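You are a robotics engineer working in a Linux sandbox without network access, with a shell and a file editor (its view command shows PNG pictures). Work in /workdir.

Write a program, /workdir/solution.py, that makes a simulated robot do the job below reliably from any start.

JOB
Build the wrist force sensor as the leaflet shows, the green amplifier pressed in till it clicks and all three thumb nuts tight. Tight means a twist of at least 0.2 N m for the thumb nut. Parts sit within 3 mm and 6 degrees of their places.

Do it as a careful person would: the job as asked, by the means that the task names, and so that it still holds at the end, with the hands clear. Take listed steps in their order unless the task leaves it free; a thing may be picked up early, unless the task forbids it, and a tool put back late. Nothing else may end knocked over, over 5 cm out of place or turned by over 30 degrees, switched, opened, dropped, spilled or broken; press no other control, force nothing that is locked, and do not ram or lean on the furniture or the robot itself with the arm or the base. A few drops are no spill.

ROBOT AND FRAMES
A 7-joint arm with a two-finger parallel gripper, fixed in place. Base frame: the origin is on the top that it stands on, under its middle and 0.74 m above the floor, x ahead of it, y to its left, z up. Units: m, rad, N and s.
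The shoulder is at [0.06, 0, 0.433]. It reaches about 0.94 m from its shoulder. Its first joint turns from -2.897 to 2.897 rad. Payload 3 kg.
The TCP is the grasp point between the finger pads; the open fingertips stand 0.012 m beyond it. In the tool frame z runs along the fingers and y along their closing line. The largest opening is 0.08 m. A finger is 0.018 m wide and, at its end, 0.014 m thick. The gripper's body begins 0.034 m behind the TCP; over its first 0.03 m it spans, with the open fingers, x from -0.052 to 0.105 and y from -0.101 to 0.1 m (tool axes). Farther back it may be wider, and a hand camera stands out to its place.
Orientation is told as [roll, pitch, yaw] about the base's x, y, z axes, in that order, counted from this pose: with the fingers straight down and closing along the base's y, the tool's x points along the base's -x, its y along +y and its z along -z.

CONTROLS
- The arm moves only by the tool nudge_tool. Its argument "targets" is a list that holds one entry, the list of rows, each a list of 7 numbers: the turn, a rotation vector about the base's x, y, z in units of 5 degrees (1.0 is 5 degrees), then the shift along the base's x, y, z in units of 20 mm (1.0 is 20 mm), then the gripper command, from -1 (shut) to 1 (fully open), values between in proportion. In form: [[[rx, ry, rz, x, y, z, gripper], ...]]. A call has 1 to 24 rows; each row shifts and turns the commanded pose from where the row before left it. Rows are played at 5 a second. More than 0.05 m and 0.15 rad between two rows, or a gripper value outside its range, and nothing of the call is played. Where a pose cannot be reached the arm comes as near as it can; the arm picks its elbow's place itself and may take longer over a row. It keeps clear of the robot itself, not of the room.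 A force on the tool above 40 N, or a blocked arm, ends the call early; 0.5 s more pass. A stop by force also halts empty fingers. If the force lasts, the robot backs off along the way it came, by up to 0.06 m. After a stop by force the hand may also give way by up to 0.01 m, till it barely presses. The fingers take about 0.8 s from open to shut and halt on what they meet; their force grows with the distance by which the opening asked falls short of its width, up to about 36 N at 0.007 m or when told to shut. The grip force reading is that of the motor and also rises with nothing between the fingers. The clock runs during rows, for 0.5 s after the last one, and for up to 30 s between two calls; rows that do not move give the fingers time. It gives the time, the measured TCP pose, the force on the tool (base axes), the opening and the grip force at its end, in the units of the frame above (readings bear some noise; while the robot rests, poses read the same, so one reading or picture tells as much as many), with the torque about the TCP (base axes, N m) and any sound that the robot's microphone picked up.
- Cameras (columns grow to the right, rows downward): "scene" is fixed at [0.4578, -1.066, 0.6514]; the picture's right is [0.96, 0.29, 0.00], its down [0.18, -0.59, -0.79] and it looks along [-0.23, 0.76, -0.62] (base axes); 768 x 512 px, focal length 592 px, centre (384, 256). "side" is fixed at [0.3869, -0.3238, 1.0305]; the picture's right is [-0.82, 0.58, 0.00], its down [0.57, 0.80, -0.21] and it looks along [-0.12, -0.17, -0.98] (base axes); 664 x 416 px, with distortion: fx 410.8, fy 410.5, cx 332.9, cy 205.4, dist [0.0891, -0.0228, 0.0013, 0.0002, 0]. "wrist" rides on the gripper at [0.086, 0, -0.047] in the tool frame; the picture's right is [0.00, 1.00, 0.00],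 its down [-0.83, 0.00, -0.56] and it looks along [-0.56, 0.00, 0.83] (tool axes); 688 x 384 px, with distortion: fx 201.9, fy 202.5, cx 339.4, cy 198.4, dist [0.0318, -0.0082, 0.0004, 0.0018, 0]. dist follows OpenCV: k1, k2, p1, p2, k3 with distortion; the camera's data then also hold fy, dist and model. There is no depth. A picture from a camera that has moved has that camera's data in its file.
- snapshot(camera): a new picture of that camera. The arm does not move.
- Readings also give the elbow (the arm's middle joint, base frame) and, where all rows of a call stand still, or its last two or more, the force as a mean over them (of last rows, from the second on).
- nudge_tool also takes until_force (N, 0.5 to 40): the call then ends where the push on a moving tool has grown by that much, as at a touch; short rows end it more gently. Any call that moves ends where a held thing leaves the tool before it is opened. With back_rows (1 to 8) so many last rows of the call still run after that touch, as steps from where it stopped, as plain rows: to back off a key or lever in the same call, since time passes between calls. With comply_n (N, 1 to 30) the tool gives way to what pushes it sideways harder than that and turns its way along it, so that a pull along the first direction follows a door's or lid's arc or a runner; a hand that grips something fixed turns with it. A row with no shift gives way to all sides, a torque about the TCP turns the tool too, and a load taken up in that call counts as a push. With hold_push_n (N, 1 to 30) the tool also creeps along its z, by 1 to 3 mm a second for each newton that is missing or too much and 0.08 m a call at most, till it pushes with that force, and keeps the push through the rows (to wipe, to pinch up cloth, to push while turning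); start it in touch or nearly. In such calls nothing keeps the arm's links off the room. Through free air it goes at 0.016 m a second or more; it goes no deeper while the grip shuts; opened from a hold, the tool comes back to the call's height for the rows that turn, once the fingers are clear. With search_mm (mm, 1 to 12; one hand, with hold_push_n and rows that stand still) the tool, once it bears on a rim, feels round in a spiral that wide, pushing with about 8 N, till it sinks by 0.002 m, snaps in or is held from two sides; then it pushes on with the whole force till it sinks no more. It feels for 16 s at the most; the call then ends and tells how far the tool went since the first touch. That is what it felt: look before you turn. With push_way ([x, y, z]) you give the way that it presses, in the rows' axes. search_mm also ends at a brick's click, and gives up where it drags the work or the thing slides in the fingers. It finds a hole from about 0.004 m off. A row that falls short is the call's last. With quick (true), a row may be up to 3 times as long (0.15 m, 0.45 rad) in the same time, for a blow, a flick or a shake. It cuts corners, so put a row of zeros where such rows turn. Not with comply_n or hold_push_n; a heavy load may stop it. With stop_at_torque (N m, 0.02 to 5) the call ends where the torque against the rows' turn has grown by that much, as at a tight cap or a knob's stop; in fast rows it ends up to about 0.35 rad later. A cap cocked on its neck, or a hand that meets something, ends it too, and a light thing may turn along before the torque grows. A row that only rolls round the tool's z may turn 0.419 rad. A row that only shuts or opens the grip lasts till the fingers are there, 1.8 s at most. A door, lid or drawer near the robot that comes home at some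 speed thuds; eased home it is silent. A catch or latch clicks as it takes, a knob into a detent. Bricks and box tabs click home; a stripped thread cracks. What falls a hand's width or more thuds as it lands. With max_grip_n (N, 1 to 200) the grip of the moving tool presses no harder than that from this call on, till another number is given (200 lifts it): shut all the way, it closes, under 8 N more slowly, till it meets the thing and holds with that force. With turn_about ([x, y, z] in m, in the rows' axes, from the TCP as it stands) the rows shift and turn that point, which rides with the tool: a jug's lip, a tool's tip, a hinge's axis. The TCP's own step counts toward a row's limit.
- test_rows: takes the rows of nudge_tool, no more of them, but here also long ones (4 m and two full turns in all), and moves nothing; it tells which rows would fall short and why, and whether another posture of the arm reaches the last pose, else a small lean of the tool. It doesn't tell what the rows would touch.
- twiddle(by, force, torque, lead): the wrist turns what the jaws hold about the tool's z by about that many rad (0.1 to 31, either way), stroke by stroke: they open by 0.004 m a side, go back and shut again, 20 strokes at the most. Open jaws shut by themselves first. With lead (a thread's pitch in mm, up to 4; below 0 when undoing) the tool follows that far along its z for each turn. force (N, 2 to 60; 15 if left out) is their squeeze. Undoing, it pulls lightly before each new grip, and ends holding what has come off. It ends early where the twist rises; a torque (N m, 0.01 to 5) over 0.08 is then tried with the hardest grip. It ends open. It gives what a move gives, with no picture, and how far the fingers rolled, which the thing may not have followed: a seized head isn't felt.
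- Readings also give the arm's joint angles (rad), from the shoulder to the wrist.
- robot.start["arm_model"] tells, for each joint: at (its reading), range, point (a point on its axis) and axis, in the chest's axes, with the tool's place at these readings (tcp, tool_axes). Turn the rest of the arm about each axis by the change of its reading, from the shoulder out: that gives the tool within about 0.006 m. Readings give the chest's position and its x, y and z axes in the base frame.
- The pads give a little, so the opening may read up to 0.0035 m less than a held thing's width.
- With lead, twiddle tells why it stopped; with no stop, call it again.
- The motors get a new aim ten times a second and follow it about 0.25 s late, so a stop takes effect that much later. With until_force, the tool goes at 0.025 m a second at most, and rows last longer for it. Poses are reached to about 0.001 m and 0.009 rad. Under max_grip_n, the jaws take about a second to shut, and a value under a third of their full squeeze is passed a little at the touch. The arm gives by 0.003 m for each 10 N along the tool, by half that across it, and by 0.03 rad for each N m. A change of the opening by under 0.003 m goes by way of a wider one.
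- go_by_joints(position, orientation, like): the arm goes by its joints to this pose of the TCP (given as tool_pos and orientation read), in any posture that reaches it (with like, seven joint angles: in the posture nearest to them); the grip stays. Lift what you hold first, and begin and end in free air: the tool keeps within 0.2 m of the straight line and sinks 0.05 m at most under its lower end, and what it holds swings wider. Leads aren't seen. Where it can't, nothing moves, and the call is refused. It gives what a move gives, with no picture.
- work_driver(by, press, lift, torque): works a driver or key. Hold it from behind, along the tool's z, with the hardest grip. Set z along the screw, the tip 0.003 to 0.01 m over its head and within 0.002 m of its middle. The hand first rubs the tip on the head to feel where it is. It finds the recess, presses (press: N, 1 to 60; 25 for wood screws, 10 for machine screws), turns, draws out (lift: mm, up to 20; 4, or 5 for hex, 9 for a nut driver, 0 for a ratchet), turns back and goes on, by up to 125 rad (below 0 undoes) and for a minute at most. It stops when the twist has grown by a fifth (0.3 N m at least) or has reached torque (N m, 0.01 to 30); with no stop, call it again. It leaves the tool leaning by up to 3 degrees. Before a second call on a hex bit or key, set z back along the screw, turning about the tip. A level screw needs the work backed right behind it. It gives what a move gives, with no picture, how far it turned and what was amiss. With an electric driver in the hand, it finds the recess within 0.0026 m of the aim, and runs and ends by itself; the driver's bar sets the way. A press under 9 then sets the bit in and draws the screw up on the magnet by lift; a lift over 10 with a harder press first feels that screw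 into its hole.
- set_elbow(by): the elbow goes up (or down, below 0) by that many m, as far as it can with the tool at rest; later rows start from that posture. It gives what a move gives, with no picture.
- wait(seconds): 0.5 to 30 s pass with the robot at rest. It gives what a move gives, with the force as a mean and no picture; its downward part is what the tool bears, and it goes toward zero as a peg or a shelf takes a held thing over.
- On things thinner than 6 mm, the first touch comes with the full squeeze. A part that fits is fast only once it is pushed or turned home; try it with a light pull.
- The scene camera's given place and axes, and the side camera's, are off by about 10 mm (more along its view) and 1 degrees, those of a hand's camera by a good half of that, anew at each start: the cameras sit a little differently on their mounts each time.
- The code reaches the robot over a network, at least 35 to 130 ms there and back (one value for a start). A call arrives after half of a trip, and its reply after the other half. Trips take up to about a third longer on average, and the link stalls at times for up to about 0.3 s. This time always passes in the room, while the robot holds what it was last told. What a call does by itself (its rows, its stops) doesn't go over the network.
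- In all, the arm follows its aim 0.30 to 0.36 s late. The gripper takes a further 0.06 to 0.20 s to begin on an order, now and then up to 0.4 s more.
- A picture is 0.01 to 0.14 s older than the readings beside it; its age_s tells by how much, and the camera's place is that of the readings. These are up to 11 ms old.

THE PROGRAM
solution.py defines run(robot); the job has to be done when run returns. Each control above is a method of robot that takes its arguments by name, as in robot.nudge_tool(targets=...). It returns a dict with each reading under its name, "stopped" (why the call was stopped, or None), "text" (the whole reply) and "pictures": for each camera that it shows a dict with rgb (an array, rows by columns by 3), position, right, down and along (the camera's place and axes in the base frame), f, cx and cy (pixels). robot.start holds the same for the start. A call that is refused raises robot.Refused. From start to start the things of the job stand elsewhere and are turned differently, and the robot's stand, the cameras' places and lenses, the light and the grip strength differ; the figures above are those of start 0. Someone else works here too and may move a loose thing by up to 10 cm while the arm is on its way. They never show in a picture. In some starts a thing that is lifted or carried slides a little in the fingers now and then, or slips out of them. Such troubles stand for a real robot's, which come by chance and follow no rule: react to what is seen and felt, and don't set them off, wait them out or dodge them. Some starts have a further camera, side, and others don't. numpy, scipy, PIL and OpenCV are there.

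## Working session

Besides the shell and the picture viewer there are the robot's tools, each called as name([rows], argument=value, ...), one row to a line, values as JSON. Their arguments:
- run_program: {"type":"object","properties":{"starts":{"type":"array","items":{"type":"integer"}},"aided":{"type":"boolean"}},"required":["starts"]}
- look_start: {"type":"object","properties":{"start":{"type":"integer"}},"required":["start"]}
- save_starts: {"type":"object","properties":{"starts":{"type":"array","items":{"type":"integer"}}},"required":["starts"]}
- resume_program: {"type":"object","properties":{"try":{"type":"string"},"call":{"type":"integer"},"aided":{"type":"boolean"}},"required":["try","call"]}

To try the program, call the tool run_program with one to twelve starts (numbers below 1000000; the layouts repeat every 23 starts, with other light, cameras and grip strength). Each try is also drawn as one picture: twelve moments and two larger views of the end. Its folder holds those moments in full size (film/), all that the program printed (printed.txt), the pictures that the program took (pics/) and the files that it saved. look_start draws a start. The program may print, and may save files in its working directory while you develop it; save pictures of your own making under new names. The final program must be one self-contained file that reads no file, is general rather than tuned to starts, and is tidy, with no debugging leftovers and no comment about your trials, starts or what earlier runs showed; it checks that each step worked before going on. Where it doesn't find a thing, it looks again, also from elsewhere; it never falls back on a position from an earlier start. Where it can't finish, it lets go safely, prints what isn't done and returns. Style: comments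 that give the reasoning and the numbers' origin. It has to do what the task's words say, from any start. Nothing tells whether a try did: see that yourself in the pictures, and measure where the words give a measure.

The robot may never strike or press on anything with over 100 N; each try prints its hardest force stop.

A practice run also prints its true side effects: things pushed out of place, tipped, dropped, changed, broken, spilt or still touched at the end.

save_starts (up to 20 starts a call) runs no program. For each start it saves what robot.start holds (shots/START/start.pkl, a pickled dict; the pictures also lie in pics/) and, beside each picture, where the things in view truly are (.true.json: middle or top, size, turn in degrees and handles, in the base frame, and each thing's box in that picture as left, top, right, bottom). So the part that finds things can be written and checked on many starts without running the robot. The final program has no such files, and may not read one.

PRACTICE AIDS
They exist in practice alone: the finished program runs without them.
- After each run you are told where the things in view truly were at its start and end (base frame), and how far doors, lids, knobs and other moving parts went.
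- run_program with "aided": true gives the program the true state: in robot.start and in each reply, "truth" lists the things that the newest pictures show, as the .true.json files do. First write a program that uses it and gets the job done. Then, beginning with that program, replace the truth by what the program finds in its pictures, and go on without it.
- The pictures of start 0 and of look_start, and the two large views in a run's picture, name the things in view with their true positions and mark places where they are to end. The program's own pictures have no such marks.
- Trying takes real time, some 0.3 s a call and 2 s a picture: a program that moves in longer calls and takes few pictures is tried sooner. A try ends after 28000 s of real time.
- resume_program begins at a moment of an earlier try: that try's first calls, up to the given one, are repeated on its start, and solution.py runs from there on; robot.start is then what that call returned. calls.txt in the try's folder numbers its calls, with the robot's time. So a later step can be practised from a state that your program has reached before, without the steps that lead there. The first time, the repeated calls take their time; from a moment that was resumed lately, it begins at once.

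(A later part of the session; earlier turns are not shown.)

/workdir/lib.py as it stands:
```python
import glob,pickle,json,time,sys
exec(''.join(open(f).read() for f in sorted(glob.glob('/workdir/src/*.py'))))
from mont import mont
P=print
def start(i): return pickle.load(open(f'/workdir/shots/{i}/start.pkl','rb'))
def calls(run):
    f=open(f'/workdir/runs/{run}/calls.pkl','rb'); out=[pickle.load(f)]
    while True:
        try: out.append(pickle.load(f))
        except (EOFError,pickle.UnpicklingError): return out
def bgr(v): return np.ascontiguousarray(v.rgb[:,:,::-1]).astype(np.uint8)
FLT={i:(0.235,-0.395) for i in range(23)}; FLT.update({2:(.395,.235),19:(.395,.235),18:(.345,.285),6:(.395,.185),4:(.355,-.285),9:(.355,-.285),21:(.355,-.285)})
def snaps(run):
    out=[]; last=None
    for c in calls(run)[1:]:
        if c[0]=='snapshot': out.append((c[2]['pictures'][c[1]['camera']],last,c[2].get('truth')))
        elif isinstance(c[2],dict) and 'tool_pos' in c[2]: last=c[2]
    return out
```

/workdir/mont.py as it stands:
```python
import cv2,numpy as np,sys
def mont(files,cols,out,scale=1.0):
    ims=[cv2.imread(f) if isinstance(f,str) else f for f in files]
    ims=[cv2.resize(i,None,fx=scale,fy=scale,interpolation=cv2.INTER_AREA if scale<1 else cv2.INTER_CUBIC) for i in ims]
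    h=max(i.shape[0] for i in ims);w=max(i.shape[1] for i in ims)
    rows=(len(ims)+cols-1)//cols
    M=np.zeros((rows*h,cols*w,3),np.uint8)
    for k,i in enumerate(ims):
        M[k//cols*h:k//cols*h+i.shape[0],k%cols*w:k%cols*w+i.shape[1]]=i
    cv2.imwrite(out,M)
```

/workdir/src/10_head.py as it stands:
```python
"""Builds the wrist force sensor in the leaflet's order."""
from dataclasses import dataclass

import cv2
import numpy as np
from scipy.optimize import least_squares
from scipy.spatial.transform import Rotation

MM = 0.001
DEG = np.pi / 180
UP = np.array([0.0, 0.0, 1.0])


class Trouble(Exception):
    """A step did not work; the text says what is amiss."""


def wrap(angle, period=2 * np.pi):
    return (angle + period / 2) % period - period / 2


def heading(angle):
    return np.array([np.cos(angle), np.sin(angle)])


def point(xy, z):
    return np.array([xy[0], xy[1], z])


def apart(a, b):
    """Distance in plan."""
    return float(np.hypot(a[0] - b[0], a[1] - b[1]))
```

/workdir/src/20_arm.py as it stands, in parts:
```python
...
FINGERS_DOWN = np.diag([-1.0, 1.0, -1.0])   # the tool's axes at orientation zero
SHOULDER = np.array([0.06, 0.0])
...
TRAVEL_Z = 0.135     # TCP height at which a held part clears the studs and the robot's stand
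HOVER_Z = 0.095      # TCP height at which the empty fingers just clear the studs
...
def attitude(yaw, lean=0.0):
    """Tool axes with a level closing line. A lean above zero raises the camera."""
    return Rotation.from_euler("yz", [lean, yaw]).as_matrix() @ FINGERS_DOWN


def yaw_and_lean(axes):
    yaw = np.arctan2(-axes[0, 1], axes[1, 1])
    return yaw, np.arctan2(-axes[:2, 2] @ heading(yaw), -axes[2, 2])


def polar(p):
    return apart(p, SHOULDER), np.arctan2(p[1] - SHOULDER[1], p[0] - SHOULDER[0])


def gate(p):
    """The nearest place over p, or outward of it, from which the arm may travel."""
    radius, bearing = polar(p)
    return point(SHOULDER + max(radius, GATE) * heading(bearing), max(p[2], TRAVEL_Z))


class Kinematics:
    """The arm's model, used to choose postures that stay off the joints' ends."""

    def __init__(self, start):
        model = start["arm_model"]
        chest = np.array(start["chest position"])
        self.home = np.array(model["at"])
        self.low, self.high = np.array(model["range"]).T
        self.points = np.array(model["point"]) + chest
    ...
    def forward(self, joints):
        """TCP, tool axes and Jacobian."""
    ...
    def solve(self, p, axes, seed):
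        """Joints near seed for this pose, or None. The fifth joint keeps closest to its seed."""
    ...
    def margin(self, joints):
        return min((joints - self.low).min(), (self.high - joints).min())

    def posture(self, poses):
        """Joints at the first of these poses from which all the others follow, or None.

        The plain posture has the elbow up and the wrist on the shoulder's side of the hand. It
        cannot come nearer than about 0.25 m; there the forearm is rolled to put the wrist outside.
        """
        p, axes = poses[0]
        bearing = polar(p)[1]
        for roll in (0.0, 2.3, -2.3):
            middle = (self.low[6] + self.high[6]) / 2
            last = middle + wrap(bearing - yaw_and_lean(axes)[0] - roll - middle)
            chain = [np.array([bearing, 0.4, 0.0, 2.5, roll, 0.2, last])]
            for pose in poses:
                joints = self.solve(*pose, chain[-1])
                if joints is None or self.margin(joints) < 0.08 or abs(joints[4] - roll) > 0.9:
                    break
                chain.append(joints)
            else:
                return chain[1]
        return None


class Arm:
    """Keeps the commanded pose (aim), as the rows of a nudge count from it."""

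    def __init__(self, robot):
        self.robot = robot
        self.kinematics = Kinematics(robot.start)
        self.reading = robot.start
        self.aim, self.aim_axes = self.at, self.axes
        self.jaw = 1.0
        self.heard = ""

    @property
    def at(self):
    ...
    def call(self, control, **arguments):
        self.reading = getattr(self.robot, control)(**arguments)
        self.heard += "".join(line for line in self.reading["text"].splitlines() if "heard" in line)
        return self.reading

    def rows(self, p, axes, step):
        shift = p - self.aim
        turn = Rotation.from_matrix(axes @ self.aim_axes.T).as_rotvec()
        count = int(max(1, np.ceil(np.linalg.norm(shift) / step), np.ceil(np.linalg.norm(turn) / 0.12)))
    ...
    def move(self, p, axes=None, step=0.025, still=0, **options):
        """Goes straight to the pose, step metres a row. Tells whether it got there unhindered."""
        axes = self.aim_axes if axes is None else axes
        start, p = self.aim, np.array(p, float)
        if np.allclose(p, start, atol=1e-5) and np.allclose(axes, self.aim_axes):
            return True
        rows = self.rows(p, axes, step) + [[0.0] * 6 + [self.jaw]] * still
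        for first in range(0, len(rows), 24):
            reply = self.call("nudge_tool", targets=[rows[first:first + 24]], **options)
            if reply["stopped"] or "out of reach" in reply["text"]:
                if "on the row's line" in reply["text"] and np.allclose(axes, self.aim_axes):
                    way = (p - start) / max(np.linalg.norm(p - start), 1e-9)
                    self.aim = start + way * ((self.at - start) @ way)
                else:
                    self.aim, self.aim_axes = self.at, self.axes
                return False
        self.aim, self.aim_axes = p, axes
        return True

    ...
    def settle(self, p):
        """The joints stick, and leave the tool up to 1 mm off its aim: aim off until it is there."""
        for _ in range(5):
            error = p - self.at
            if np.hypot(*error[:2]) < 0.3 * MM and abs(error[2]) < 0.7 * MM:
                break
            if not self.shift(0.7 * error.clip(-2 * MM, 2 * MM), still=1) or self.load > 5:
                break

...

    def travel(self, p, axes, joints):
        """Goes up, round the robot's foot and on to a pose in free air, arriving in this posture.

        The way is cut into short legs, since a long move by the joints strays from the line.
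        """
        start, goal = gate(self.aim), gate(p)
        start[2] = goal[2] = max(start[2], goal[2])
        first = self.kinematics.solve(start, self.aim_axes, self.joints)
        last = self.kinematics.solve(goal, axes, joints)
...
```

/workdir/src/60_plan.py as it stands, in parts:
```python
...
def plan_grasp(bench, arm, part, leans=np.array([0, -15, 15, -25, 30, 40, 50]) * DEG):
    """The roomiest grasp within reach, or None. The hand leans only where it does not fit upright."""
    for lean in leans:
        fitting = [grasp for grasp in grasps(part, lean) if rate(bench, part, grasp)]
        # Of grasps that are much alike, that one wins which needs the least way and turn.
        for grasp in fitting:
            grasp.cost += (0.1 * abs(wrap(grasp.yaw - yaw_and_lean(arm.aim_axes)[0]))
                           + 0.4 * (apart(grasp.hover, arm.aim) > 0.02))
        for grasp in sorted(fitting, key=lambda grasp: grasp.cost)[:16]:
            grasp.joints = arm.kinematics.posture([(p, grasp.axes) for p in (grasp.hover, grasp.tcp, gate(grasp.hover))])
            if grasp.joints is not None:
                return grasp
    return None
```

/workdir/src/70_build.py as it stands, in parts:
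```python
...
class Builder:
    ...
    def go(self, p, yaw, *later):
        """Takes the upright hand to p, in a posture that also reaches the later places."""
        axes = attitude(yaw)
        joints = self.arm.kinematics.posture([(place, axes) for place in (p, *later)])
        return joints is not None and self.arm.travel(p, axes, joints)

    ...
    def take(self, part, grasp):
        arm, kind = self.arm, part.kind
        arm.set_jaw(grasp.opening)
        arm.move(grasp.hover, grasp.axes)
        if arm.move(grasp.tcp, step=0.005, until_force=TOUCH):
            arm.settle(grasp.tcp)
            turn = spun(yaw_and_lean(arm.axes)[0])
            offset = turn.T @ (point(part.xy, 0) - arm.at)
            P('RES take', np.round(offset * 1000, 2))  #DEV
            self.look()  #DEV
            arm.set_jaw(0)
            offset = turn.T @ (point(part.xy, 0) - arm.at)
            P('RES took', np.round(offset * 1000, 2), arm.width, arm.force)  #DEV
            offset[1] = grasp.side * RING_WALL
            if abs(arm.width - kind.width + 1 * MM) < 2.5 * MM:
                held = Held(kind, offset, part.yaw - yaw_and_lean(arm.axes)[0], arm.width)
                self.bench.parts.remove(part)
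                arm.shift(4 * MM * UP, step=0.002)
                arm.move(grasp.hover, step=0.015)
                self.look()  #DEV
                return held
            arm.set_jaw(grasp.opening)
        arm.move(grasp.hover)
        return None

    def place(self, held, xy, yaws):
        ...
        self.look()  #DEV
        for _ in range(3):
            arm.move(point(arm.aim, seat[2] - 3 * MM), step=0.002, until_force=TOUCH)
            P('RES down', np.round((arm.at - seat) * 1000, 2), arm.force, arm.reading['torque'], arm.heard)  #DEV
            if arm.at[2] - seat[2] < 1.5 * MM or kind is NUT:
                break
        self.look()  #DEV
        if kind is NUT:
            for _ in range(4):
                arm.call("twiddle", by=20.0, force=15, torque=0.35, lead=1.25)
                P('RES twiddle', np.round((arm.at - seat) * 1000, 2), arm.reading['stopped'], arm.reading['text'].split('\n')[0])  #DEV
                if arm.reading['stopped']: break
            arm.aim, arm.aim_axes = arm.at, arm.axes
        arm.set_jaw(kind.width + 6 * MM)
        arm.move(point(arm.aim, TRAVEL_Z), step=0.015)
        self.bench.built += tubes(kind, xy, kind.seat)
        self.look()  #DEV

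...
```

```bash
cd /workdir; sed -n '/RES flange/,$p' runs/013_start8/out.txt | cut -c1-330
```

```text
RES flange [ 234.74 -394.75] 0.13961418565865644 [-4.7  7.5 -9.5 -6.   8.4 -7.8]
RES parts [('late', [113.0, -562.0]), ('ring', [346.0, -572.0]), ('cell', [335.0, -169.0]), (' cap', [294.0, -97.0]), ('bush', [417.0, -376.0]), (' nut', [389.0, -307.0]), (' nut', [354.0, -398.0]), ('fier', [250.0, -560.0]), ('bush', [122.0, -247.0]), ('cell', [386.0, -244.0]), (' cap', [343.0, -336.0]), ('bush', [141.0, -331.0
RES plan amplifier [ 250.  -560.4] 0.0 (array([180.,   0.]), np.float64(0.031), np.float64(0.44), array([-1.2,  0.7, -0. ,  2. , -0. ,  0.4,  1.9]))
 #33 nudge 54.4 [218.4, -357.5, 104.4] [0.2, -0.1, -155.9] F [0.03, 0.04, 0.14] w 31.2 q [-1.1, 0.4, -0.0, 2.7, 0.1, 0.0, 1.5] 
 #34 nudge 55.5 [218.1, -358.1, 134.7] [0.2, -0.1, -155.9] F [-0.2, -0.3, -0.1] w 31.2 q [-1.1, 0.3, -0.0, 2.7, 0.1, 0.1, 1.5] 
 #35 go_by 57.0 [238.4, -458.2, 134.7] [0.1, 0.0, -168.1] F [-0.7, -0.1, 0.3] w 31.2 q [-1.2, 0.4, -0.0, 2.4, 0.0, 0.3, 1.7] 
 #36 go_by 58.5 [250.2, -560.2, 135.2] [0.0, 0.0, 179.9] F [-0.1, -0.6, 0.3] w 31.2 q [-1.2, 0.6, -0.0, 2.0, 0.0, 0.5, 1.9] 
 #37 nudge 59.7 [249.7, -561.1, 94.8] [0.1, 0.1, 180.0] F [-0.1, -0.1, -0.1] w 31.2 q [-1.2, 0.7, -0.1, 2.0, 0.1, 0.4, 1.8] 
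 #38 wait 60.8 [249.8, -561.2, 94.8] [0.1, 0.0, 180.0] F [0.22, 0.0, 0.01] w 31.2 q [-1.2, 0.7, -0.1, 2.0, 0.1, 0.4, 1.8] 
 #39 snap wrist
RES plan amplifier [ 250.1 -561. ] 86.56802325154526 (array([177.,   0.]), np.float64(0.031), np.float64(0.01), array([-1.2,  0.7, -0. ,  2. , -0. ,  0.4,  2. ]))
 #40 nudge 62.6 [249.8, -561.3, 94.8] [0.1, 0.0, 180.0] F [0.02, -0.39, -0.05] w 31.2 q [-1.2, 0.7, -0.1, 2.0, 0.1, 0.4, 1.8] 
 #41 nudge 63.6 [249.7, -562.3, 94.8] [0.1, 0.1, 176.7] F [0.4, 0.3, 0.2] w 31.2 q [-1.1, 0.7, -0.1, 2.0, 0.2, 0.4, 1.8] 
 #42 nudge 67.3 [250.1, -561.8, 20.0] [0.1, 0.0, 176.8] F [-0.1, 0.2, 0.5] w 31.2 q [-1.1, 0.9, -0.1, 1.9, 0.3, 0.3, 1.8] 
 #43 nudge 68.5 [250.1, -561.6, 19.9] [0.1, 0.0, 176.8] F [-0.4, -0.1, -1.3] w 31.2 q [-1.1, 0.9, -0.1, 1.9, 0.3, 0.3, 1.8] 
 #44 nudge 69.6 [250.3, -560.2, 21.2] [0.1, 0.0, 176.8] F [-1.5, -0.5, 0.6] w 31.2 q [-1.1, 0.9, -0.1, 1.9, 0.3, 0.3, 1.8] 
 #45 nudge 70.7 [251.2, -561.2, 20.9] [0.1, 0.0, 176.8] F [-0.6, -0.2, 0.7] w 31.2 q [-1.1, 0.9, -0.1, 1.9, 0.3, 0.4, 1.8] 
 #46 nudge 71.9 [249.5, -561.1, 20.0] [0.1, 0.1, 176.8] F [-0.2, -0.1, -0.3] w 31.2 q [-1.1, 0.9, -0.1, 1.9, 0.3, 0.3, 1.8] 
 #47 nudge 73.0 [249.5, -561.1, 20.0] [0.1, 0.0, 176.8] F [0.7, 0.1, -0.4] w 31.2 q [-1.1, 0.9, -0.1, 1.9, 0.3, 0.3, 1.8] 
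RES take [ -0.55  -0.14 -20.  ]
 #48 wait 74.2 [249.5, -561.1, 20.0] [0.1, 0.0, 176.8] F [0.19, 0.09, -0.06] w 31.2 q [-1.1, 0.9, -0.1, 1.9, 0.3, 0.3, 1.8] 
 #49 snap wrist
 #50 nudge 75.8 [249.6, -561.1, 20.2] [0.1, 0.1, 176.3] F [-0.2, 0.09, 0.55] w 21.1 q [-1.1, 0.9, -0.1, 1.9, 0.3, 0.3, 1.8] 
RES took [ -0.45  -0.13 -20.2 ] 0.0211 [-0.2   0.09  0.55]
 #51 nudge 76.9 [249.2, -560.7, 23.4] [0.1, 0.0, 176.3] F [0.6, 0.2, 0.2] w 21.0 q [-1.1, 0.9, -0.1, 1.9, 0.3, 0.4, 1.8] 
 #52 nudge 78.7 [250.1, -560.3, 94.2] [0.1, 0.0, 176.3] F [-0.3, -0.1, 0.8] w 21.0 q [-1.1, 0.7, -0.2, 2.0, 0.3, 0.4, 1.8] 
 #53 wait 79.8 [250.0, -560.3, 94.1] [0.1, 0.0, 176.3] F [0.19, 0.09, 0.19] w 21.0 q [-1.1, 0.7, -0.2, 2.0, 0.3, 0.4, 1.8] 
 #54 snap wrist
 #55 nudge 81.2 [248.4, -560.2, 133.6] [0.1, 0.0, 176.3] F [0.3, 0.7, -0.7] w 21.0 q [-1.0, 0.6, -0.2, 2.0, 0.2, 0.5, 1.8] 
 #56 go_by 84.1 [246.2, -476.9, 135.1] [-0.1, -0.1, -92.7] F [-0.7, 0.1, -0.4] w 21.0 q [-1.1, 0.5, -0.1, 2.3, 0.1, 0.3, 0.3] 
 #57 go_by 87.1 [235.1, -395.3, 134.6] [-0.3, 0.1, -0.5] F [-0.4, 1.2, -1.0] w 0.0 q [-1.2, 0.4, -0.0, 2.6, -0.0, 0.2, -1.1] STOP heard: thud stopped: the held thing left the tool; the commanded pose is now the measured one
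 #58 nudge 88.1 [234.9, -395.0, 134.7] [-0.3, 0.1, -0.5] F [-0.2, -0.7, 0.7] w 0.0 q [-1.2, 0.4, -0.0, 2.6, -0.0, 0.2, -1.1] 
 #59 go_by 93.2 [234.2, -395.2, 134.5] [-0.1, -0.2, -179.8] F [-0.4, 0.1, -0.3] w 0.0 q [-1.1, 0.4, -0.0, 2.6, 0.0, 0.2, 2.0] 
 #60 wait 94.3 [234.2, -395.1, 134.5] [-0.1, -0.2, -179.7] F [0.71, -0.25, 0.24] w 0.0 q [-1.1, 0.4, -0.0, 2.6, 0.0, 0.2, 2.0] 
 #61 snap wrist
 #62 nudge 98.8 [234.1, -395.7, 48.9] [-0.1, -0.2, -179.7] F [1.0, -0.2, -0.3] w 0.0 q [-1.1, 0.6, -0.0, 2.5, 0.3, 0.0, 1.7] 
 #63 nudge 100.0 [234.4, -394.0, 48.0] [-0.1, -0.2, -179.7] F [-0.2, -0.1, -0.7] w 0.0 q [-1.1, 0.6, -0.0, 2.5, 0.3, 0.0, 1.7] 
 #64 nudge 101.1 [234.3, -394.1, 49.0] [-0.1, -0.2, -179.7] F [0.3, 0.2, 0.4] w 0.0 q [-1.1, 0.6, -0.0, 2.5, 0.3, 0.0, 1.7] 
 #65 nudge 102.2 [234.3, -394.2, 49.0] [-0.1, -0.2, -179.7] F [0.5, -0.4, 0.1] w 0.0 q [-1.1, 0.6, -0.0, 2.5, 0.3, 0.0, 1.7] 
 #66 nudge 103.4 [234.2, -395.3, 47.9] [-0.1, -0.2, -179.7] F [-0.6, -0.6, -0.6] w 0.0 q [-1.1, 0.6, -0.0, 2.5, 0.3, 0.0, 1.7] 
 #67 nudge 104.5 [234.2, -395.4, 48.9] [-0.1, -0.2, -179.7] F [0.4, -0.1, 0.6] w 0.0 q [-1.1, 0.6, -0.0, 2.5, 0.3, 0.0, 1.7] 
RES entry amplifier [-0.1  -0.65  6.7 ]
 #68 wait 105.7 [234.2, -395.4, 48.9] [-0.1, -0.2, -179.7] F [-0.01, 0.13, 0.25] w 0.0 q [-1.1, 0.6, -0.0, 2.5, 0.3, 0.0, 1.7] 
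 #69 snap wrist
 #70 nudge 107.6 [234.8, -395.9, 39.9] [-0.1, -0.3, -179.8] F [2.7, 0.0, 2.1] w 0.0 q [-1.1, 0.7, -0.0, 2.5, 0.4, 0.0, 1.7] 
RES down [ 0.5  -1.15 -2.3 ] [2.7 0.  2.1] [0.05, 0.13, -0.08] heard: thud
 #71 wait 108.7 [234.7, -395.9, 39.8] [-0.2, -0.4, -179.9] F [2.49, -0.36, 1.93] w 0.0 q [-1.1, 0.7, -0.0, 2.5, 0.4, 0.0, 1.7] 
 #72 snap wrist
 #73 nudge 110.6 [234.7, -395.7, 39.3] [0.1, -0.3, -180.0] F [1.95, -0.3, 2.07] w 26.8 q [-1.1, 0.7, -0.0, 2.5, 0.4, 0.0, 1.7] 
 #74 nudge 112.8 [235.4, -395.5, 136.1] [0.3, -0.1, -179.9] F [0.1, -0.1, 0.6] w 26.8 q [-0.9, 0.4, -0.2, 2.6, 0.3, 0.2, 1.8] 
 #75 wait 113.9 [235.3, -395.5, 135.8] [0.2, -0.1, -179.9] F [0.03, -0.01, 0.12] w 26.8 q [-0.9, 0.4, -0.2, 2.6, 0.3, 0.2, 1.8] 
 #76 snap wrist
RES plan load cell [ 189.2 -227.4] 0.0 (array([165.,   0.]), np.float64(0.018000000000000002), np.float64(0.43), array([-0.9,  0.5,  0.1,  2.6,  2.3, -0.1,  0.3]))
 #77 nudge 115.8 [235.3, -395.5, 135.8] [0.2, -0.1, -179.9] F [0.18, 0.07, 0.02] w 18.1 q [-0.9, 0.4, -0.2, 2.6, 0.3, 0.2, 1.8] 
 #78 go_by 117.5 [235.7, -364.2, 135.2] [0.0, -0.1, 175.3] F [0.5, -0.9, -0.3] w 18.1 q [-0.5, 0.4, -0.5, 2.6, 0.8, 0.3, 1.5] 
 #79 go_by 120.5 [235.4, -334.6, 134.9] [0.0, 0.0, 168.9] F [0.0, -0.4, 0.0] w 18.1 q [-1.6, 0.6, 0.7, 2.3, 2.3, -0.5, -0.0] 
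 #80 go_by 121.7 [232.4, -304.2, 135.0] [0.0, 0.1, 165.0] F [-0.3, -0.9, 0.5] w 18.1 q [-1.4, 0.5, 0.5, 2.3, 2.4, -0.4, -0.0] 
 #81 nudge 123.3 [188.3, -228.7, 94.9] [0.0, 0.2, 164.9] F [-0.3, -0.2, 0.7] w 18.1 q [-1.0, 0.5, 0.1, 2.6, 2.4, -0.1, 0.2] 
 #82 wait 124.4 [188.4, -228.7, 94.8] [0.0, 0.0, 165.0] F [-0.23, 0.09, 0.04] w 18.1 q [-1.0, 0.5, 0.1, 2.6, 2.4, -0.1, 0.2] 
 #83 snap wrist
RES plan load cell [ 189.2 -227.1] -1.1034765745125397e-32 (array([165.,   0.]), np.float64(0.018000000000000002), np.float64(0.0), array([-0.9,  0.5,  0.1,  2.6,  2.3, -0.1,  0.3]))
 #84 nudge 126.1 [188.4, -228.7, 94.8] [0.0, 0.0, 165.0] F [0.09, 0.27, -0.19] w 18.1 q [-1.0, 0.5, 0.1, 2.6, 2.4, -0.1, 0.2] 
 #85 nudge 127.0 [188.8, -227.4, 94.9] [0.0, 0.0, 165.0] F [0.0, -0.8, 0.6] w 18.1 q [-1.0, 0.5, 0.1, 2.6, 2.4, -0.1, 0.2] 
 #86 nudge 130.4 [189.1, -228.7, 29.8] [0.0, 0.0, 165.0] F [0.3, 0.5, -0.7] w 18.1 q [-0.7, 0.7, -0.1, 2.5, 2.5, 0.1, 0.1] 
 #87 nudge 131.5 [189.1, -226.2, 31.0] [0.0, 0.0, 165.0] F [0.7, 0.5, 0.5] w 18.1 q [-0.7, 0.7, -0.1, 2.5, 2.5, 0.1, 0.1] 
 #88 nudge 132.6 [189.2, -226.5, 29.8] [0.0, 0.0, 165.0] F [-0.1, -0.4, 0.5] w 18.1 q [-0.7, 0.7, -0.1, 2.5, 2.5, 0.1, 0.1] 
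 #89 nudge 133.8 [189.7, -227.3, 29.8] [0.0, 0.0, 165.0] F [-0.5, -0.7, -0.6] w 18.1 q [-0.7, 0.7, -0.1, 2.5, 2.5, 0.1, 0.1] 
 #90 nudge 134.9 [188.8, -227.7, 29.7] [0.0, 0.0, 165.0] F [-0.1, -0.5, -0.1] w 18.1 q [-0.7, 0.7, -0.1, 2.5, 2.5, 0.1, 0.1] 
 #91 nudge 136.1 [189.6, -227.4, 29.6] [0.0, 0.0, 165.0] F [0.6, -0.7, -0.1] w 18.1 q [-0.7, 0.7, -0.1, 2.5, 2.5, 0.1, 0.1] 
RES take [  0.43  -0.17 -29.6 ]
 #92 wait 137.2 [189.6, -227.4, 29.6] [0.0, 0.0, 165.0] F [0.25, 0.17, -0.07] w 18.1 q [-0.7, 0.7, -0.1, 2.5, 2.5, 0.1, 0.1] 
 #93 snap wrist
 #94 nudge 138.7 [189.1, -226.8, 30.6] [-0.1, 0.0, 165.0] F [-0.16, 0.67, 2.79] w 6.7 q [-0.7, 0.7, -0.1, 2.5, 2.5, 0.1, 0.1] 
RES took [ -0.21   0.28 -30.6 ] 0.0067 [-0.16  0.67  2.79]
 #95 nudge 139.9 [190.0, -227.5, 33.7] [0.0, 0.1, 165.0] F [-0.5, 0.8, -0.3] w 6.8 q [-0.7, 0.7, -0.1, 2.5, 2.4, 0.1, 0.2] 
 #96 nudge 141.6 [190.6, -228.1, 95.0] [0.0, 0.0, 165.0] F [-0.3, -0.2, 0.4] w 6.8 q [-1.0, 0.5, 0.1, 2.6, 2.4, -0.1, 0.2] 
 #97 wait 142.8 [190.6, -228.1, 94.8] [0.0, 0.0, 165.0] F [-0.21, 0.09, -0.43] w 6.8 q [-1.0, 0.5, 0.1, 2.6, 2.4, -0.1, 0.2] 
 #98 snap wrist
 #99 nudge 144.6 [232.1, -303.8, 136.6] [0.0, 0.1, 164.9] F [0.0, -0.9, -0.2] w 6.8 q [-1.5, 0.5, 0.6, 2.4, 2.4, -0.4, 0.0] 
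 #100 go_by_joints REFUSED it found no way there; nothing moved
 #101 go_by_joints REFUSED it found no way there; nothing moved
```

```bash
cd /workdir; cat > t12.py <<'E'
from lib import *
K=Kinematics(start(0))
def sol(r,z,j5,seeds):
    best=None
    for s in seeds:
        f=lambda x:(lambda q:np.r_[K.forward(q)[0]-[0.06+r,0,z],0.2*K.forward(q)[1][:2,2]])(np.r_[x[:4],j5,x[4],0])
        o=least_squares(f,s,bounds=(K.low[[0,1,2,3,5]],K.high[[0,1,2,3,5]]),max_nfev=30)
        if o.cost<1e-8 and (best is None or abs(o.x[2])<abs(best[2])): best=o.x
    return best
J=np.arange(0,2.9,0.2)
print('           '+' '.join('%9.1f'%j for j in J))
for z in (0.135,0.095,0.015):
    for r in (0.35,0.31,0.27,0.24,0.21,0.18):
        o=[]
        for j in J:
            x=sol(r,z,j,[[0,.5,0,2.5,0],[.5,.6,-.6,2.5,.3],[-.5,.6,.6,2.5,-.3]])
            o.append('    -    ' if x is None else '%+.1f%s%+.1f'%(x[2],'!' if x[3]>2.96 else ' ',x[4]))
        print('%.3f %.2f'%(z,r),*o)
E
python t12.py
```

```text
                 0.0       0.2       0.4       0.6       0.8       1.0       1.2       1.4       1.6       1.8       2.0       2.2       2.4       2.6       2.8
0.135 0.35 -0.0 +0.1 -0.1 +0.1 -0.1 +0.1 -0.2 +0.1 -0.4 +0.1 -0.5 +0.2 -0.8 +0.3 -1.0 +0.5 -1.2 +0.9     -     +0.9 -0.6 +0.7 -0.5 +0.6 -0.4 +0.4 -0.4 +0.3 -0.4
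0.135 0.31 -0.0 -0.0 +0.0 -0.0 -0.0 +0.0 -0.0 +0.0 -0.1 +0.0 -0.3 +0.1 -0.6 +0.2 -0.9 +0.3 -1.2 +0.7 +1.0 -0.6 +0.8 -0.4 +0.7 -0.4 +0.5 -0.3 +0.4 -0.3 +0.2 -0.3
0.135 0.27     -         -         -     +0.2!-0.1 +0.3!-0.1 +0.2!-0.0 +0.0 -0.0 -0.4 +0.1 -1.1 +0.5 +0.9 -0.4 +0.7 -0.3 +0.6 -0.3 +0.5 -0.2 +0.3 -0.2 +0.2 -0.2
0.135 0.24     -         -         -         -         -         -     +0.7!-0.2 +0.7!-0.2 +0.2 -0.0 +0.6 -0.2 +0.5 -0.2 +0.5 -0.2 +0.4 -0.2 +0.3 -0.2 +0.2 -0.2
0.135 0.21     -         -         -         -         -         -         -         -         -     -1.0!+0.3 +0.1 -0.0 +0.3 -0.1 +0.3 -0.1 +0.2 -0.1 +0.1 -0.1
0.135 0.18     -         -         -         -         -         -         -         -         -         -         -     -0.1!+0.0 +0.1 -0.0 +0.1 -0.0 +0.1 -0.1
0.095 0.35 -0.0 -0.1 +0.0 -0.1 +0.0 -0.0 +0.1 -0.0 +0.0 -0.0 -0.0 +0.0 -0.2 +0.1 -0.5 +0.2 -0.9 +0.6 +0.8 -0.5 +0.6 -0.4 +0.5 -0.4 +0.4 -0.3 +0.3 -0.3 +0.2 -0.3
0.095 0.31 -0.0 -0.1 +0.1 -0.1 +0.1 -0.1 +0.2 -0.1 +0.2 -0.1 +0.3 -0.1 +0.3 -0.1 +0.1 -0.1 -0.5 +0.2 +0.5 -0.3 +0.4 -0.2 +0.4 -0.2 +0.3 -0.2 +0.2 -0.2 +0.1 -0.2
0.095 0.27 -0.0!-0.2 +0.1!-0.2 +0.3!-0.3 +0.4!-0.3 +0.5 -0.3 +0.6 -0.3 +0.7 -0.4     -         -         -     +0.1 -0.0 +0.2 -0.1 +0.2 -0.1 +0.1 -0.1 +0.1 -0.1
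0.095 0.24     -         -         -         -     +0.6!-0.4 +0.8!-0.5     -         -         -         -     -0.4 +0.2 -0.1 +0.0 +0.0 -0.0 +0.1 -0.1 +0.1 -0.1
0.095 0.21     -         -         -         -         -         -         -         -         -         -         -     -0.3 +0.2 -0.1 +0.1 -0.0 +0.0 +0.0 -0.0
0.095 0.18     -         -         -         -         -         -         -         -         -         -         -     -0.7 +0.4 -0.3 +0.2 -0.1 +0.1 -0.1 +0.1
0.015 0.35 -0.0 -0.2 +0.1 -0.2 +0.1 -0.2 +0.2 -0.2 +0.3 -0.3 +0.3 -0.3 +0.4 -0.3     -         -     -0.0 +0.0 +0.2 -0.1 +0.2 -0.1 +0.2 -0.2 +0.1 -0.2 +0.1 -0.2
0.015 0.31 -0.0 -0.3 +0.1 -0.3 +0.2 -0.4 +0.3 -0.4 +0.4 -0.4 +0.5 -0.5     -         -         -         -     -0.3 +0.2 -0.0 +0.0 +0.0 -0.0 +0.0 -0.1 +0.0 -0.1
0.015 0.27 -0.0 -0.5 +0.1 -0.5 +0.3 -0.5 +0.4 -0.5     -         -         -         -         -         -         -     -0.3 +0.3 -0.1 +0.1 -0.0 +0.1 -0.0 +0.0
0.015 0.24 -0.0 -0.6 +0.1 -0.6     -         -         -         -         -         -         -         -         -     -0.6 +0.6 -0.2 +0.2 -0.1 +0.1 -0.0 +0.1
0.015 0.21     -         -         -         -         -         -         -         -         -         -         -         -     -0.4 +0.4 -0.2 +0.2 -0.1 +0.2
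0.015 0.18     -         -         -         -         -         -         -         -         -         -         -         -     -0.5 +0.7 -0.3 +0.4 -0.1 +0.3
```

```bash
cd /workdir; python - <<'E'
s=open('src/20_arm.py').read()
a=s.index("    def posture(self, poses)"); b=s.index("class Arm:")
s=s[:a]+'''    def seed(self, p, axes):
        """Roughly the plain posture: elbow up, and the wrist on the shoulder's side of the hand."""
        bearing = polar(p)[1]
        middle = (self.low[6] + self.high[6]) / 2
        return np.array([bearing, 0.4, 0, 2.5, 0, 0.2, middle + wrap(bearing - yaw_and_lean(axes)[0] - middle)])

    def posture(self, places, axes):
        """Joints over the first of these places, from which they can all be reached, or None.

        The plain posture cannot come nearer than about 0.29 m. There the forearm is rolled to put
        the wrist outside, to that side for which the last joint can make up.
        """
        plain = self.seed(places[0], axes)
        roll = 2.3 * np.sign(plain[6] - (self.low[6] + self.high[6]) / 2)
        for seed in (plain, plain + roll * np.array([0, 0, 0, 0, 1, 0, -1])):
            chain = [seed]
            for p in (over(places[0], seed), *places):
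                joints = self.solve(p, axes, chain[-1])
                if joints is None or self.margin(joints) < 0.08 or abs(joints[4] - seed[4]) > 0.7:
                    break
                chain.append(joints)
            else:
                return chain[1]
        return None

    def unrolled(self, joints):
        """The plain posture at the gate outside this rolled one, with the hand turned much the same."""
        at, axes, _ = self.forward(joints)
        seed = self.seed(at, axes)
        seed[6] = np.clip(joints[6] + joints[4], self.low[6] + 0.2, self.high[6] - 0.2)
        return self.solve(gate(at), attitude(seed[0] - seed[6], yaw_and_lean(axes)[1]), seed)

    def legs(self, first, last):
        """Cuts a level move into short legs, since a long one by the joints strays from its way."""
        start, goal = self.forward(first)[0], self.forward(last)[0]
        (r0, b0), (r1, b1) = polar(start), polar(goal)
        count = int(np.ceil(max(0.1, abs(r1 - r0) / 0.18, abs(last[4] - first[4]) / 1.0)))
        for share in np.arange(1, count) / count:
            seed = first + share * (last - first)
            via = point(SHOULDER + (r0 + share * (r1 - r0)) * heading(b0 + share * (b1 - b0)), goal[2])
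            joints = self.solve(via, self.forward(seed)[1], seed)
            yield seed if joints is None or np.abs(joints - seed).max() > 0.6 else joints
        yield last


'''+s[b:]
s=s.replace('''class Kinematics:''','''def rolled(joints):
    return abs(joints[4]) > 1.2


def over(p, joints):
    """Where the arm arrives for p. With the forearm rolled, it can come straight down anywhere."""
    return point(p, TRAVEL_Z) if rolled(joints) else gate(p)


class Kinematics:''')
a=s.index("    def travel(self")
s=s[:a]+'''    def swing(self, joints):
        """Goes by the joints to this posture, keeping its height."""
        if joints is None:
            return False
        for leg in self.kinematics.legs(self.joints, joints):
            p, axes, _ = self.kinematics.forward(leg)
            orientation = Rotation.from_matrix(axes @ FINGERS_DOWN).as_euler("xyz")
            try:
                self.call("go_by_joints", position=p.tolist(), orientation=orientation.tolist(), like=leg.tolist())
            except self.robot.Refused:
                return False
            if self.reading["stopped"]:
                return False
            self.aim, self.aim_axes = p, axes
        return True

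    def withdraw(self, z):
        """Rises, and goes out to the gate in the plain posture."""
        if rolled(self.joints):
            if not (self.move(point(self.aim, TRAVEL_Z)) and self.swing(self.kinematics.unrolled(self.joints))):
                return False
        return self.move(point(self.aim, max(self.aim[2], HOVER_Z))) and self.move(point(gate(self.aim), z))

    def travel(self, p, axes, joints):
        """Goes round the robot's foot to a pose in free air, by way of the posture chosen for it."""
        return (self.withdraw(over(p, joints)[2])
                and (not rolled(joints) or self.swing(self.kinematics.unrolled(joints)))
                and self.swing(joints) and self.move(p, axes))
'''
s=s.replace('''        self.heard += "".join(line for line in self.reading["text"].splitlines() if "heard" in line)
''','''        self.heard += "".join(line for line in self.reading["text"].splitlines() if "heard" in line)
        if self.reading["stopped"]:
            self.aim, self.aim_axes = self.at, self.axes
            if "left the tool" in self.reading["text"]:
                raise Dropped
''')
s=s.replace('''                if "on the row's line" in reply["text"] and np.allclose(axes, self.aim_axes):
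                    way = (p - start) / max(np.linalg.norm(p - start), 1e-9)
                    self.aim = start + way * ((self.at - start) @ way)
                else:
                    self.aim, self.aim_axes = self.at, self.axes
''','''                self.aim, self.aim_axes = self.at, self.axes
                if "on the row's line" in reply["text"] and np.allclose(axes, start_axes):
                    way = (p - start) / max(np.linalg.norm(p - start), 1e-9)
                    self.aim, self.aim_axes = start + way * ((self.at - start) @ way), axes
''')
s=s.replace('''        start, p = self.aim, np.array(p, float)
        if np.allclose(p, start, atol=1e-5) and np.allclose(axes, self.aim_axes):''','''        start, start_axes, p = self.aim, self.aim_axes, np.array(p, float)
        if np.allclose(p, start, atol=5e-5) and np.allclose(axes, start_axes, atol=5e-4):''')
s=s.replace("for _ in range(5):\n            error = p - self.at\n            if np.hypot(*error[:2]) < 0.3 * MM and abs(error[2]) < 0.7 * MM:","for _ in range(4):\n            error = p - self.at\n            if np.hypot(*error[:2]) < 0.45 * MM:")
s=s.replace("0.7 * error.clip(-2 * MM, 2 * MM)","0.6 * point(error, 0).clip(-2 * MM, 2 * MM)")
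open('src/20_arm.py','w').write(s)
s=open('src/10_head.py').read()
s=s.replace('''def wrap(''','''class Dropped(Exception):
    """The part has left the fingers."""


def wrap(''')
open('src/10_head.py','w').write(s)
s=open('src/60_plan.py').read()
s=s.replace("posture([(p, grasp.axes) for p in (grasp.hover, grasp.tcp, gate(grasp.hover))])","posture((grasp.hover, grasp.tcp), grasp.axes)")
open('src/60_plan.py','w').write(s)
s=open('src/70_build.py').read()
s=s.replace("posture([(place, axes) for place in (p, *later)])","posture((p, *later), axes)")
s=s.replace("            arm.settle(grasp.tcp)\n","")
open('src/70_build.py','w').write(s)
E
cat > t12.py <<'E'
from lib import *
K=Kinematics(start(0))
for r in (0.17,0.2,0.24,0.28,0.3):
  for d in (-130,-60,30,60,150,200,225):
    R=attitude((d-60)*DEG); xy=SHOULDER+r*heading(-60*DEG)
    q=K.posture((point(xy,0.095),point(xy,0.015)),R)
    if q is None: print(r,d,'none'); continue
    if not rolled(q): print(r,d,'plain'); continue
    u=K.unrolled(q); L=[u]+list(K.legs(u,q)); S=[]
    for a,b in zip(L,L[1:]):
        for s in np.linspace(0,1,8):
            p,A,_=K.forward(a+s*(b-a)); S.append([p[2],np.degrees(np.arccos(-A[2,2])),polar(p)[0],(polar(p)[1]+60*DEG)*polar(p)[0],np.degrees(wrap(yaw_and_lean(A)[0]-(d-60)*DEG))])
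    S=np.array(S); print(r,d,np.round(q,1),'z %.3f-%.3f tilt %.0f rmin %.3f side %.3f yaw %.0f'%(S[:,0].min(),S[:,0].max(),S[:,1].max(),S[:,2].min(),abs(S[:,3]).max(),abs(S[:,4]).max()),len(L)-1,round(min(K.margin(x) for x in L),2))
E
python t12.py
```

```text
0.17 -130 [-0.7  0.2 -0.   2.9  2.4  0.   0.2] z 0.134-0.135 tilt nan rmin 0.170 side 0.007 yaw 22 3 0.09
0.17 -60 [-0.7  0.2 -0.   2.9  2.4  0.  -1. ] z 0.134-0.135 tilt nan rmin 0.170 side 0.007 yaw 21 3 0.09
0.17 30 [-0.7  0.2 -0.   2.9  2.4  0.  -2.6] z 0.134-0.135 tilt nan rmin 0.170 side 0.007 yaw 21 3 0.09
0.17 60 [-1.4  0.2  0.   2.9 -2.4  0.   1. ] z 0.134-0.135 tilt nan rmin 0.170 side 0.007 yaw 20 3 0.09
0.17 150 [-1.4  0.2  0.   2.9 -2.4  0.  -0.6] z 0.134-0.135 tilt nan rmin 0.170 side 0.007 yaw 20 3 0.09
0.17 200 [-1.4  0.2  0.   2.9 -2.4  0.  -1.4] z 0.134-0.135 tilt nan rmin 0.170 side 0.007 yaw 2 3 0.09
0.17 225 [-1.4  0.2  0.   2.9 -2.4  0.  -1.9] z 0.134-0.135 tilt nan rmin 0.170 side 0.007 yaw 27 3 0.09
0.2 -130 [-0.9  0.2  0.2  2.9  2.3 -0.1  0.3] z 0.134-0.135 tilt nan rmin 0.200 side 0.011 yaw 22 3 0.1
0.2 -60 [-0.9  0.2  0.2  2.9  2.3 -0.1 -1. ] z 0.134-0.135 tilt nan rmin 0.200 side 0.011 yaw 18 3 0.1
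0.2 30 [-0.9  0.2  0.2  2.9  2.3 -0.1 -2.5] z 0.134-0.135 tilt nan rmin 0.200 side 0.011 yaw 18 3 0.1
0.2 60 [-1.2  0.2 -0.2  2.9 -2.3 -0.1  1. ] z 0.134-0.135 tilt nan rmin 0.200 side 0.011 yaw 18 3 0.1
0.2 150 [-1.2  0.2 -0.2  2.9 -2.3 -0.1 -0.6] z 0.134-0.135 tilt nan rmin 0.200 side 0.011 yaw 18 3 0.1
0.2 200 [-1.2  0.2 -0.2  2.9 -2.3 -0.1 -1.5] z 0.134-0.135 tilt nan rmin 0.200 side 0.011 yaw 2 3 0.1
0.2 225 [-1.2  0.2 -0.2  2.9 -2.3 -0.1 -1.9] z 0.134-0.135 tilt nan rmin 0.200 side 0.011 yaw 27 3 0.1
0.24 -130 [-1.2  0.3  0.4  2.7  2.4 -0.2  0.1] z 0.131-0.135 tilt nan rmin 0.240 side 0.019 yaw 22 3 0.11
0.24 -60 [-1.2  0.3  0.4  2.7  2.4 -0.2 -1.1] z 0.131-0.135 tilt nan rmin 0.240 side 0.019 yaw 12 3 0.11
0.24 30 [-1.2  0.3  0.4  2.7  2.4 -0.2 -2.7] z 0.131-0.135 tilt nan rmin 0.240 side 0.019 yaw 12 3 0.11
0.24 60 [-0.9  0.3 -0.4  2.7 -2.4 -0.2  1.1] z 0.131-0.135 tilt nan rmin 0.240 side 0.019 yaw 12 3 0.11
0.24 150 [-0.9  0.3 -0.4  2.7 -2.4 -0.2 -0.4] z 0.131-0.135 tilt nan rmin 0.240 side 0.019 yaw 12 3 0.11
0.24 200 [-0.9  0.3 -0.4  2.7 -2.4 -0.2 -1.3] z 0.131-0.135 tilt nan rmin 0.240 side 0.019 yaw 2 3 0.11
0.24 225 [-0.9  0.3 -0.4  2.7 -2.4 -0.2 -1.8] z 0.131-0.135 tilt nan rmin 0.240 side 0.019 yaw 27 3 0.11
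0.28 -130 [-1.3  0.4  0.5  2.6  2.4 -0.3 -0. ] z 0.133-0.137 tilt nan rmin 0.280 side 0.054 yaw 22 3 0.13
0.28 -60 [-1.3  0.4  0.5  2.6  2.4 -0.3 -1.2] z 0.133-0.137 tilt nan rmin 0.280 side 0.054 yaw 7 3 0.13
0.28 30 [-1.3  0.4  0.5  2.6  2.4 -0.3 -2.8] z 0.133-0.137 tilt nan rmin 0.280 side 0.054 yaw 7 3 0.13
0.28 60 [-0.8  0.4 -0.5  2.6 -2.4 -0.3  1.2] z 0.133-0.137 tilt nan rmin 0.280 side 0.054 yaw 7 3 0.13
0.28 150 [-0.8  0.4 -0.5  2.6 -2.4 -0.3 -0.3] z 0.133-0.137 tilt nan rmin 0.280 side 0.054 yaw 7 3 0.13
0.28 200 [-0.8  0.4 -0.5  2.6 -2.4 -0.3 -1.2] z 0.133-0.137 tilt nan rmin 0.280 side 0.054 yaw 2 3 0.13
0.28 225 [-0.8  0.4 -0.5  2.6 -2.4 -0.3 -1.6] z 0.133-0.137 tilt nan rmin 0.280 side 0.054 yaw 27 3 0.13
0.3 -130 [-1.4  0.4  0.5  2.5  2.4 -0.3 -0.1] z 0.132-0.138 tilt nan rmin 0.300 side 0.060 yaw 22 3 0.14
0.3 -60 plain
0.3 30 plain
0.3 60 plain
0.3 150 plain
0.3 200 plain
0.3 225 [-0.7  0.4 -0.5  2.5 -2.4 -0.3 -1.6] z 0.132-0.138 tilt nan rmin 0.300 side 0.060 yaw 27 3 0.14/workdir/t12.py:12: RuntimeWarning: invalid value encountered in arccos
  p,A,_=K.forward(a+s*(b-a)); S.append([p[2],np.degrees(np.arccos(-A[2,2])),polar(p)[0],(polar(p)[1]+60*DEG)*polar(p)[0],np.degrees(wrap(yaw_and_lean(A)[0]-(d-60)*DEG))])
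```

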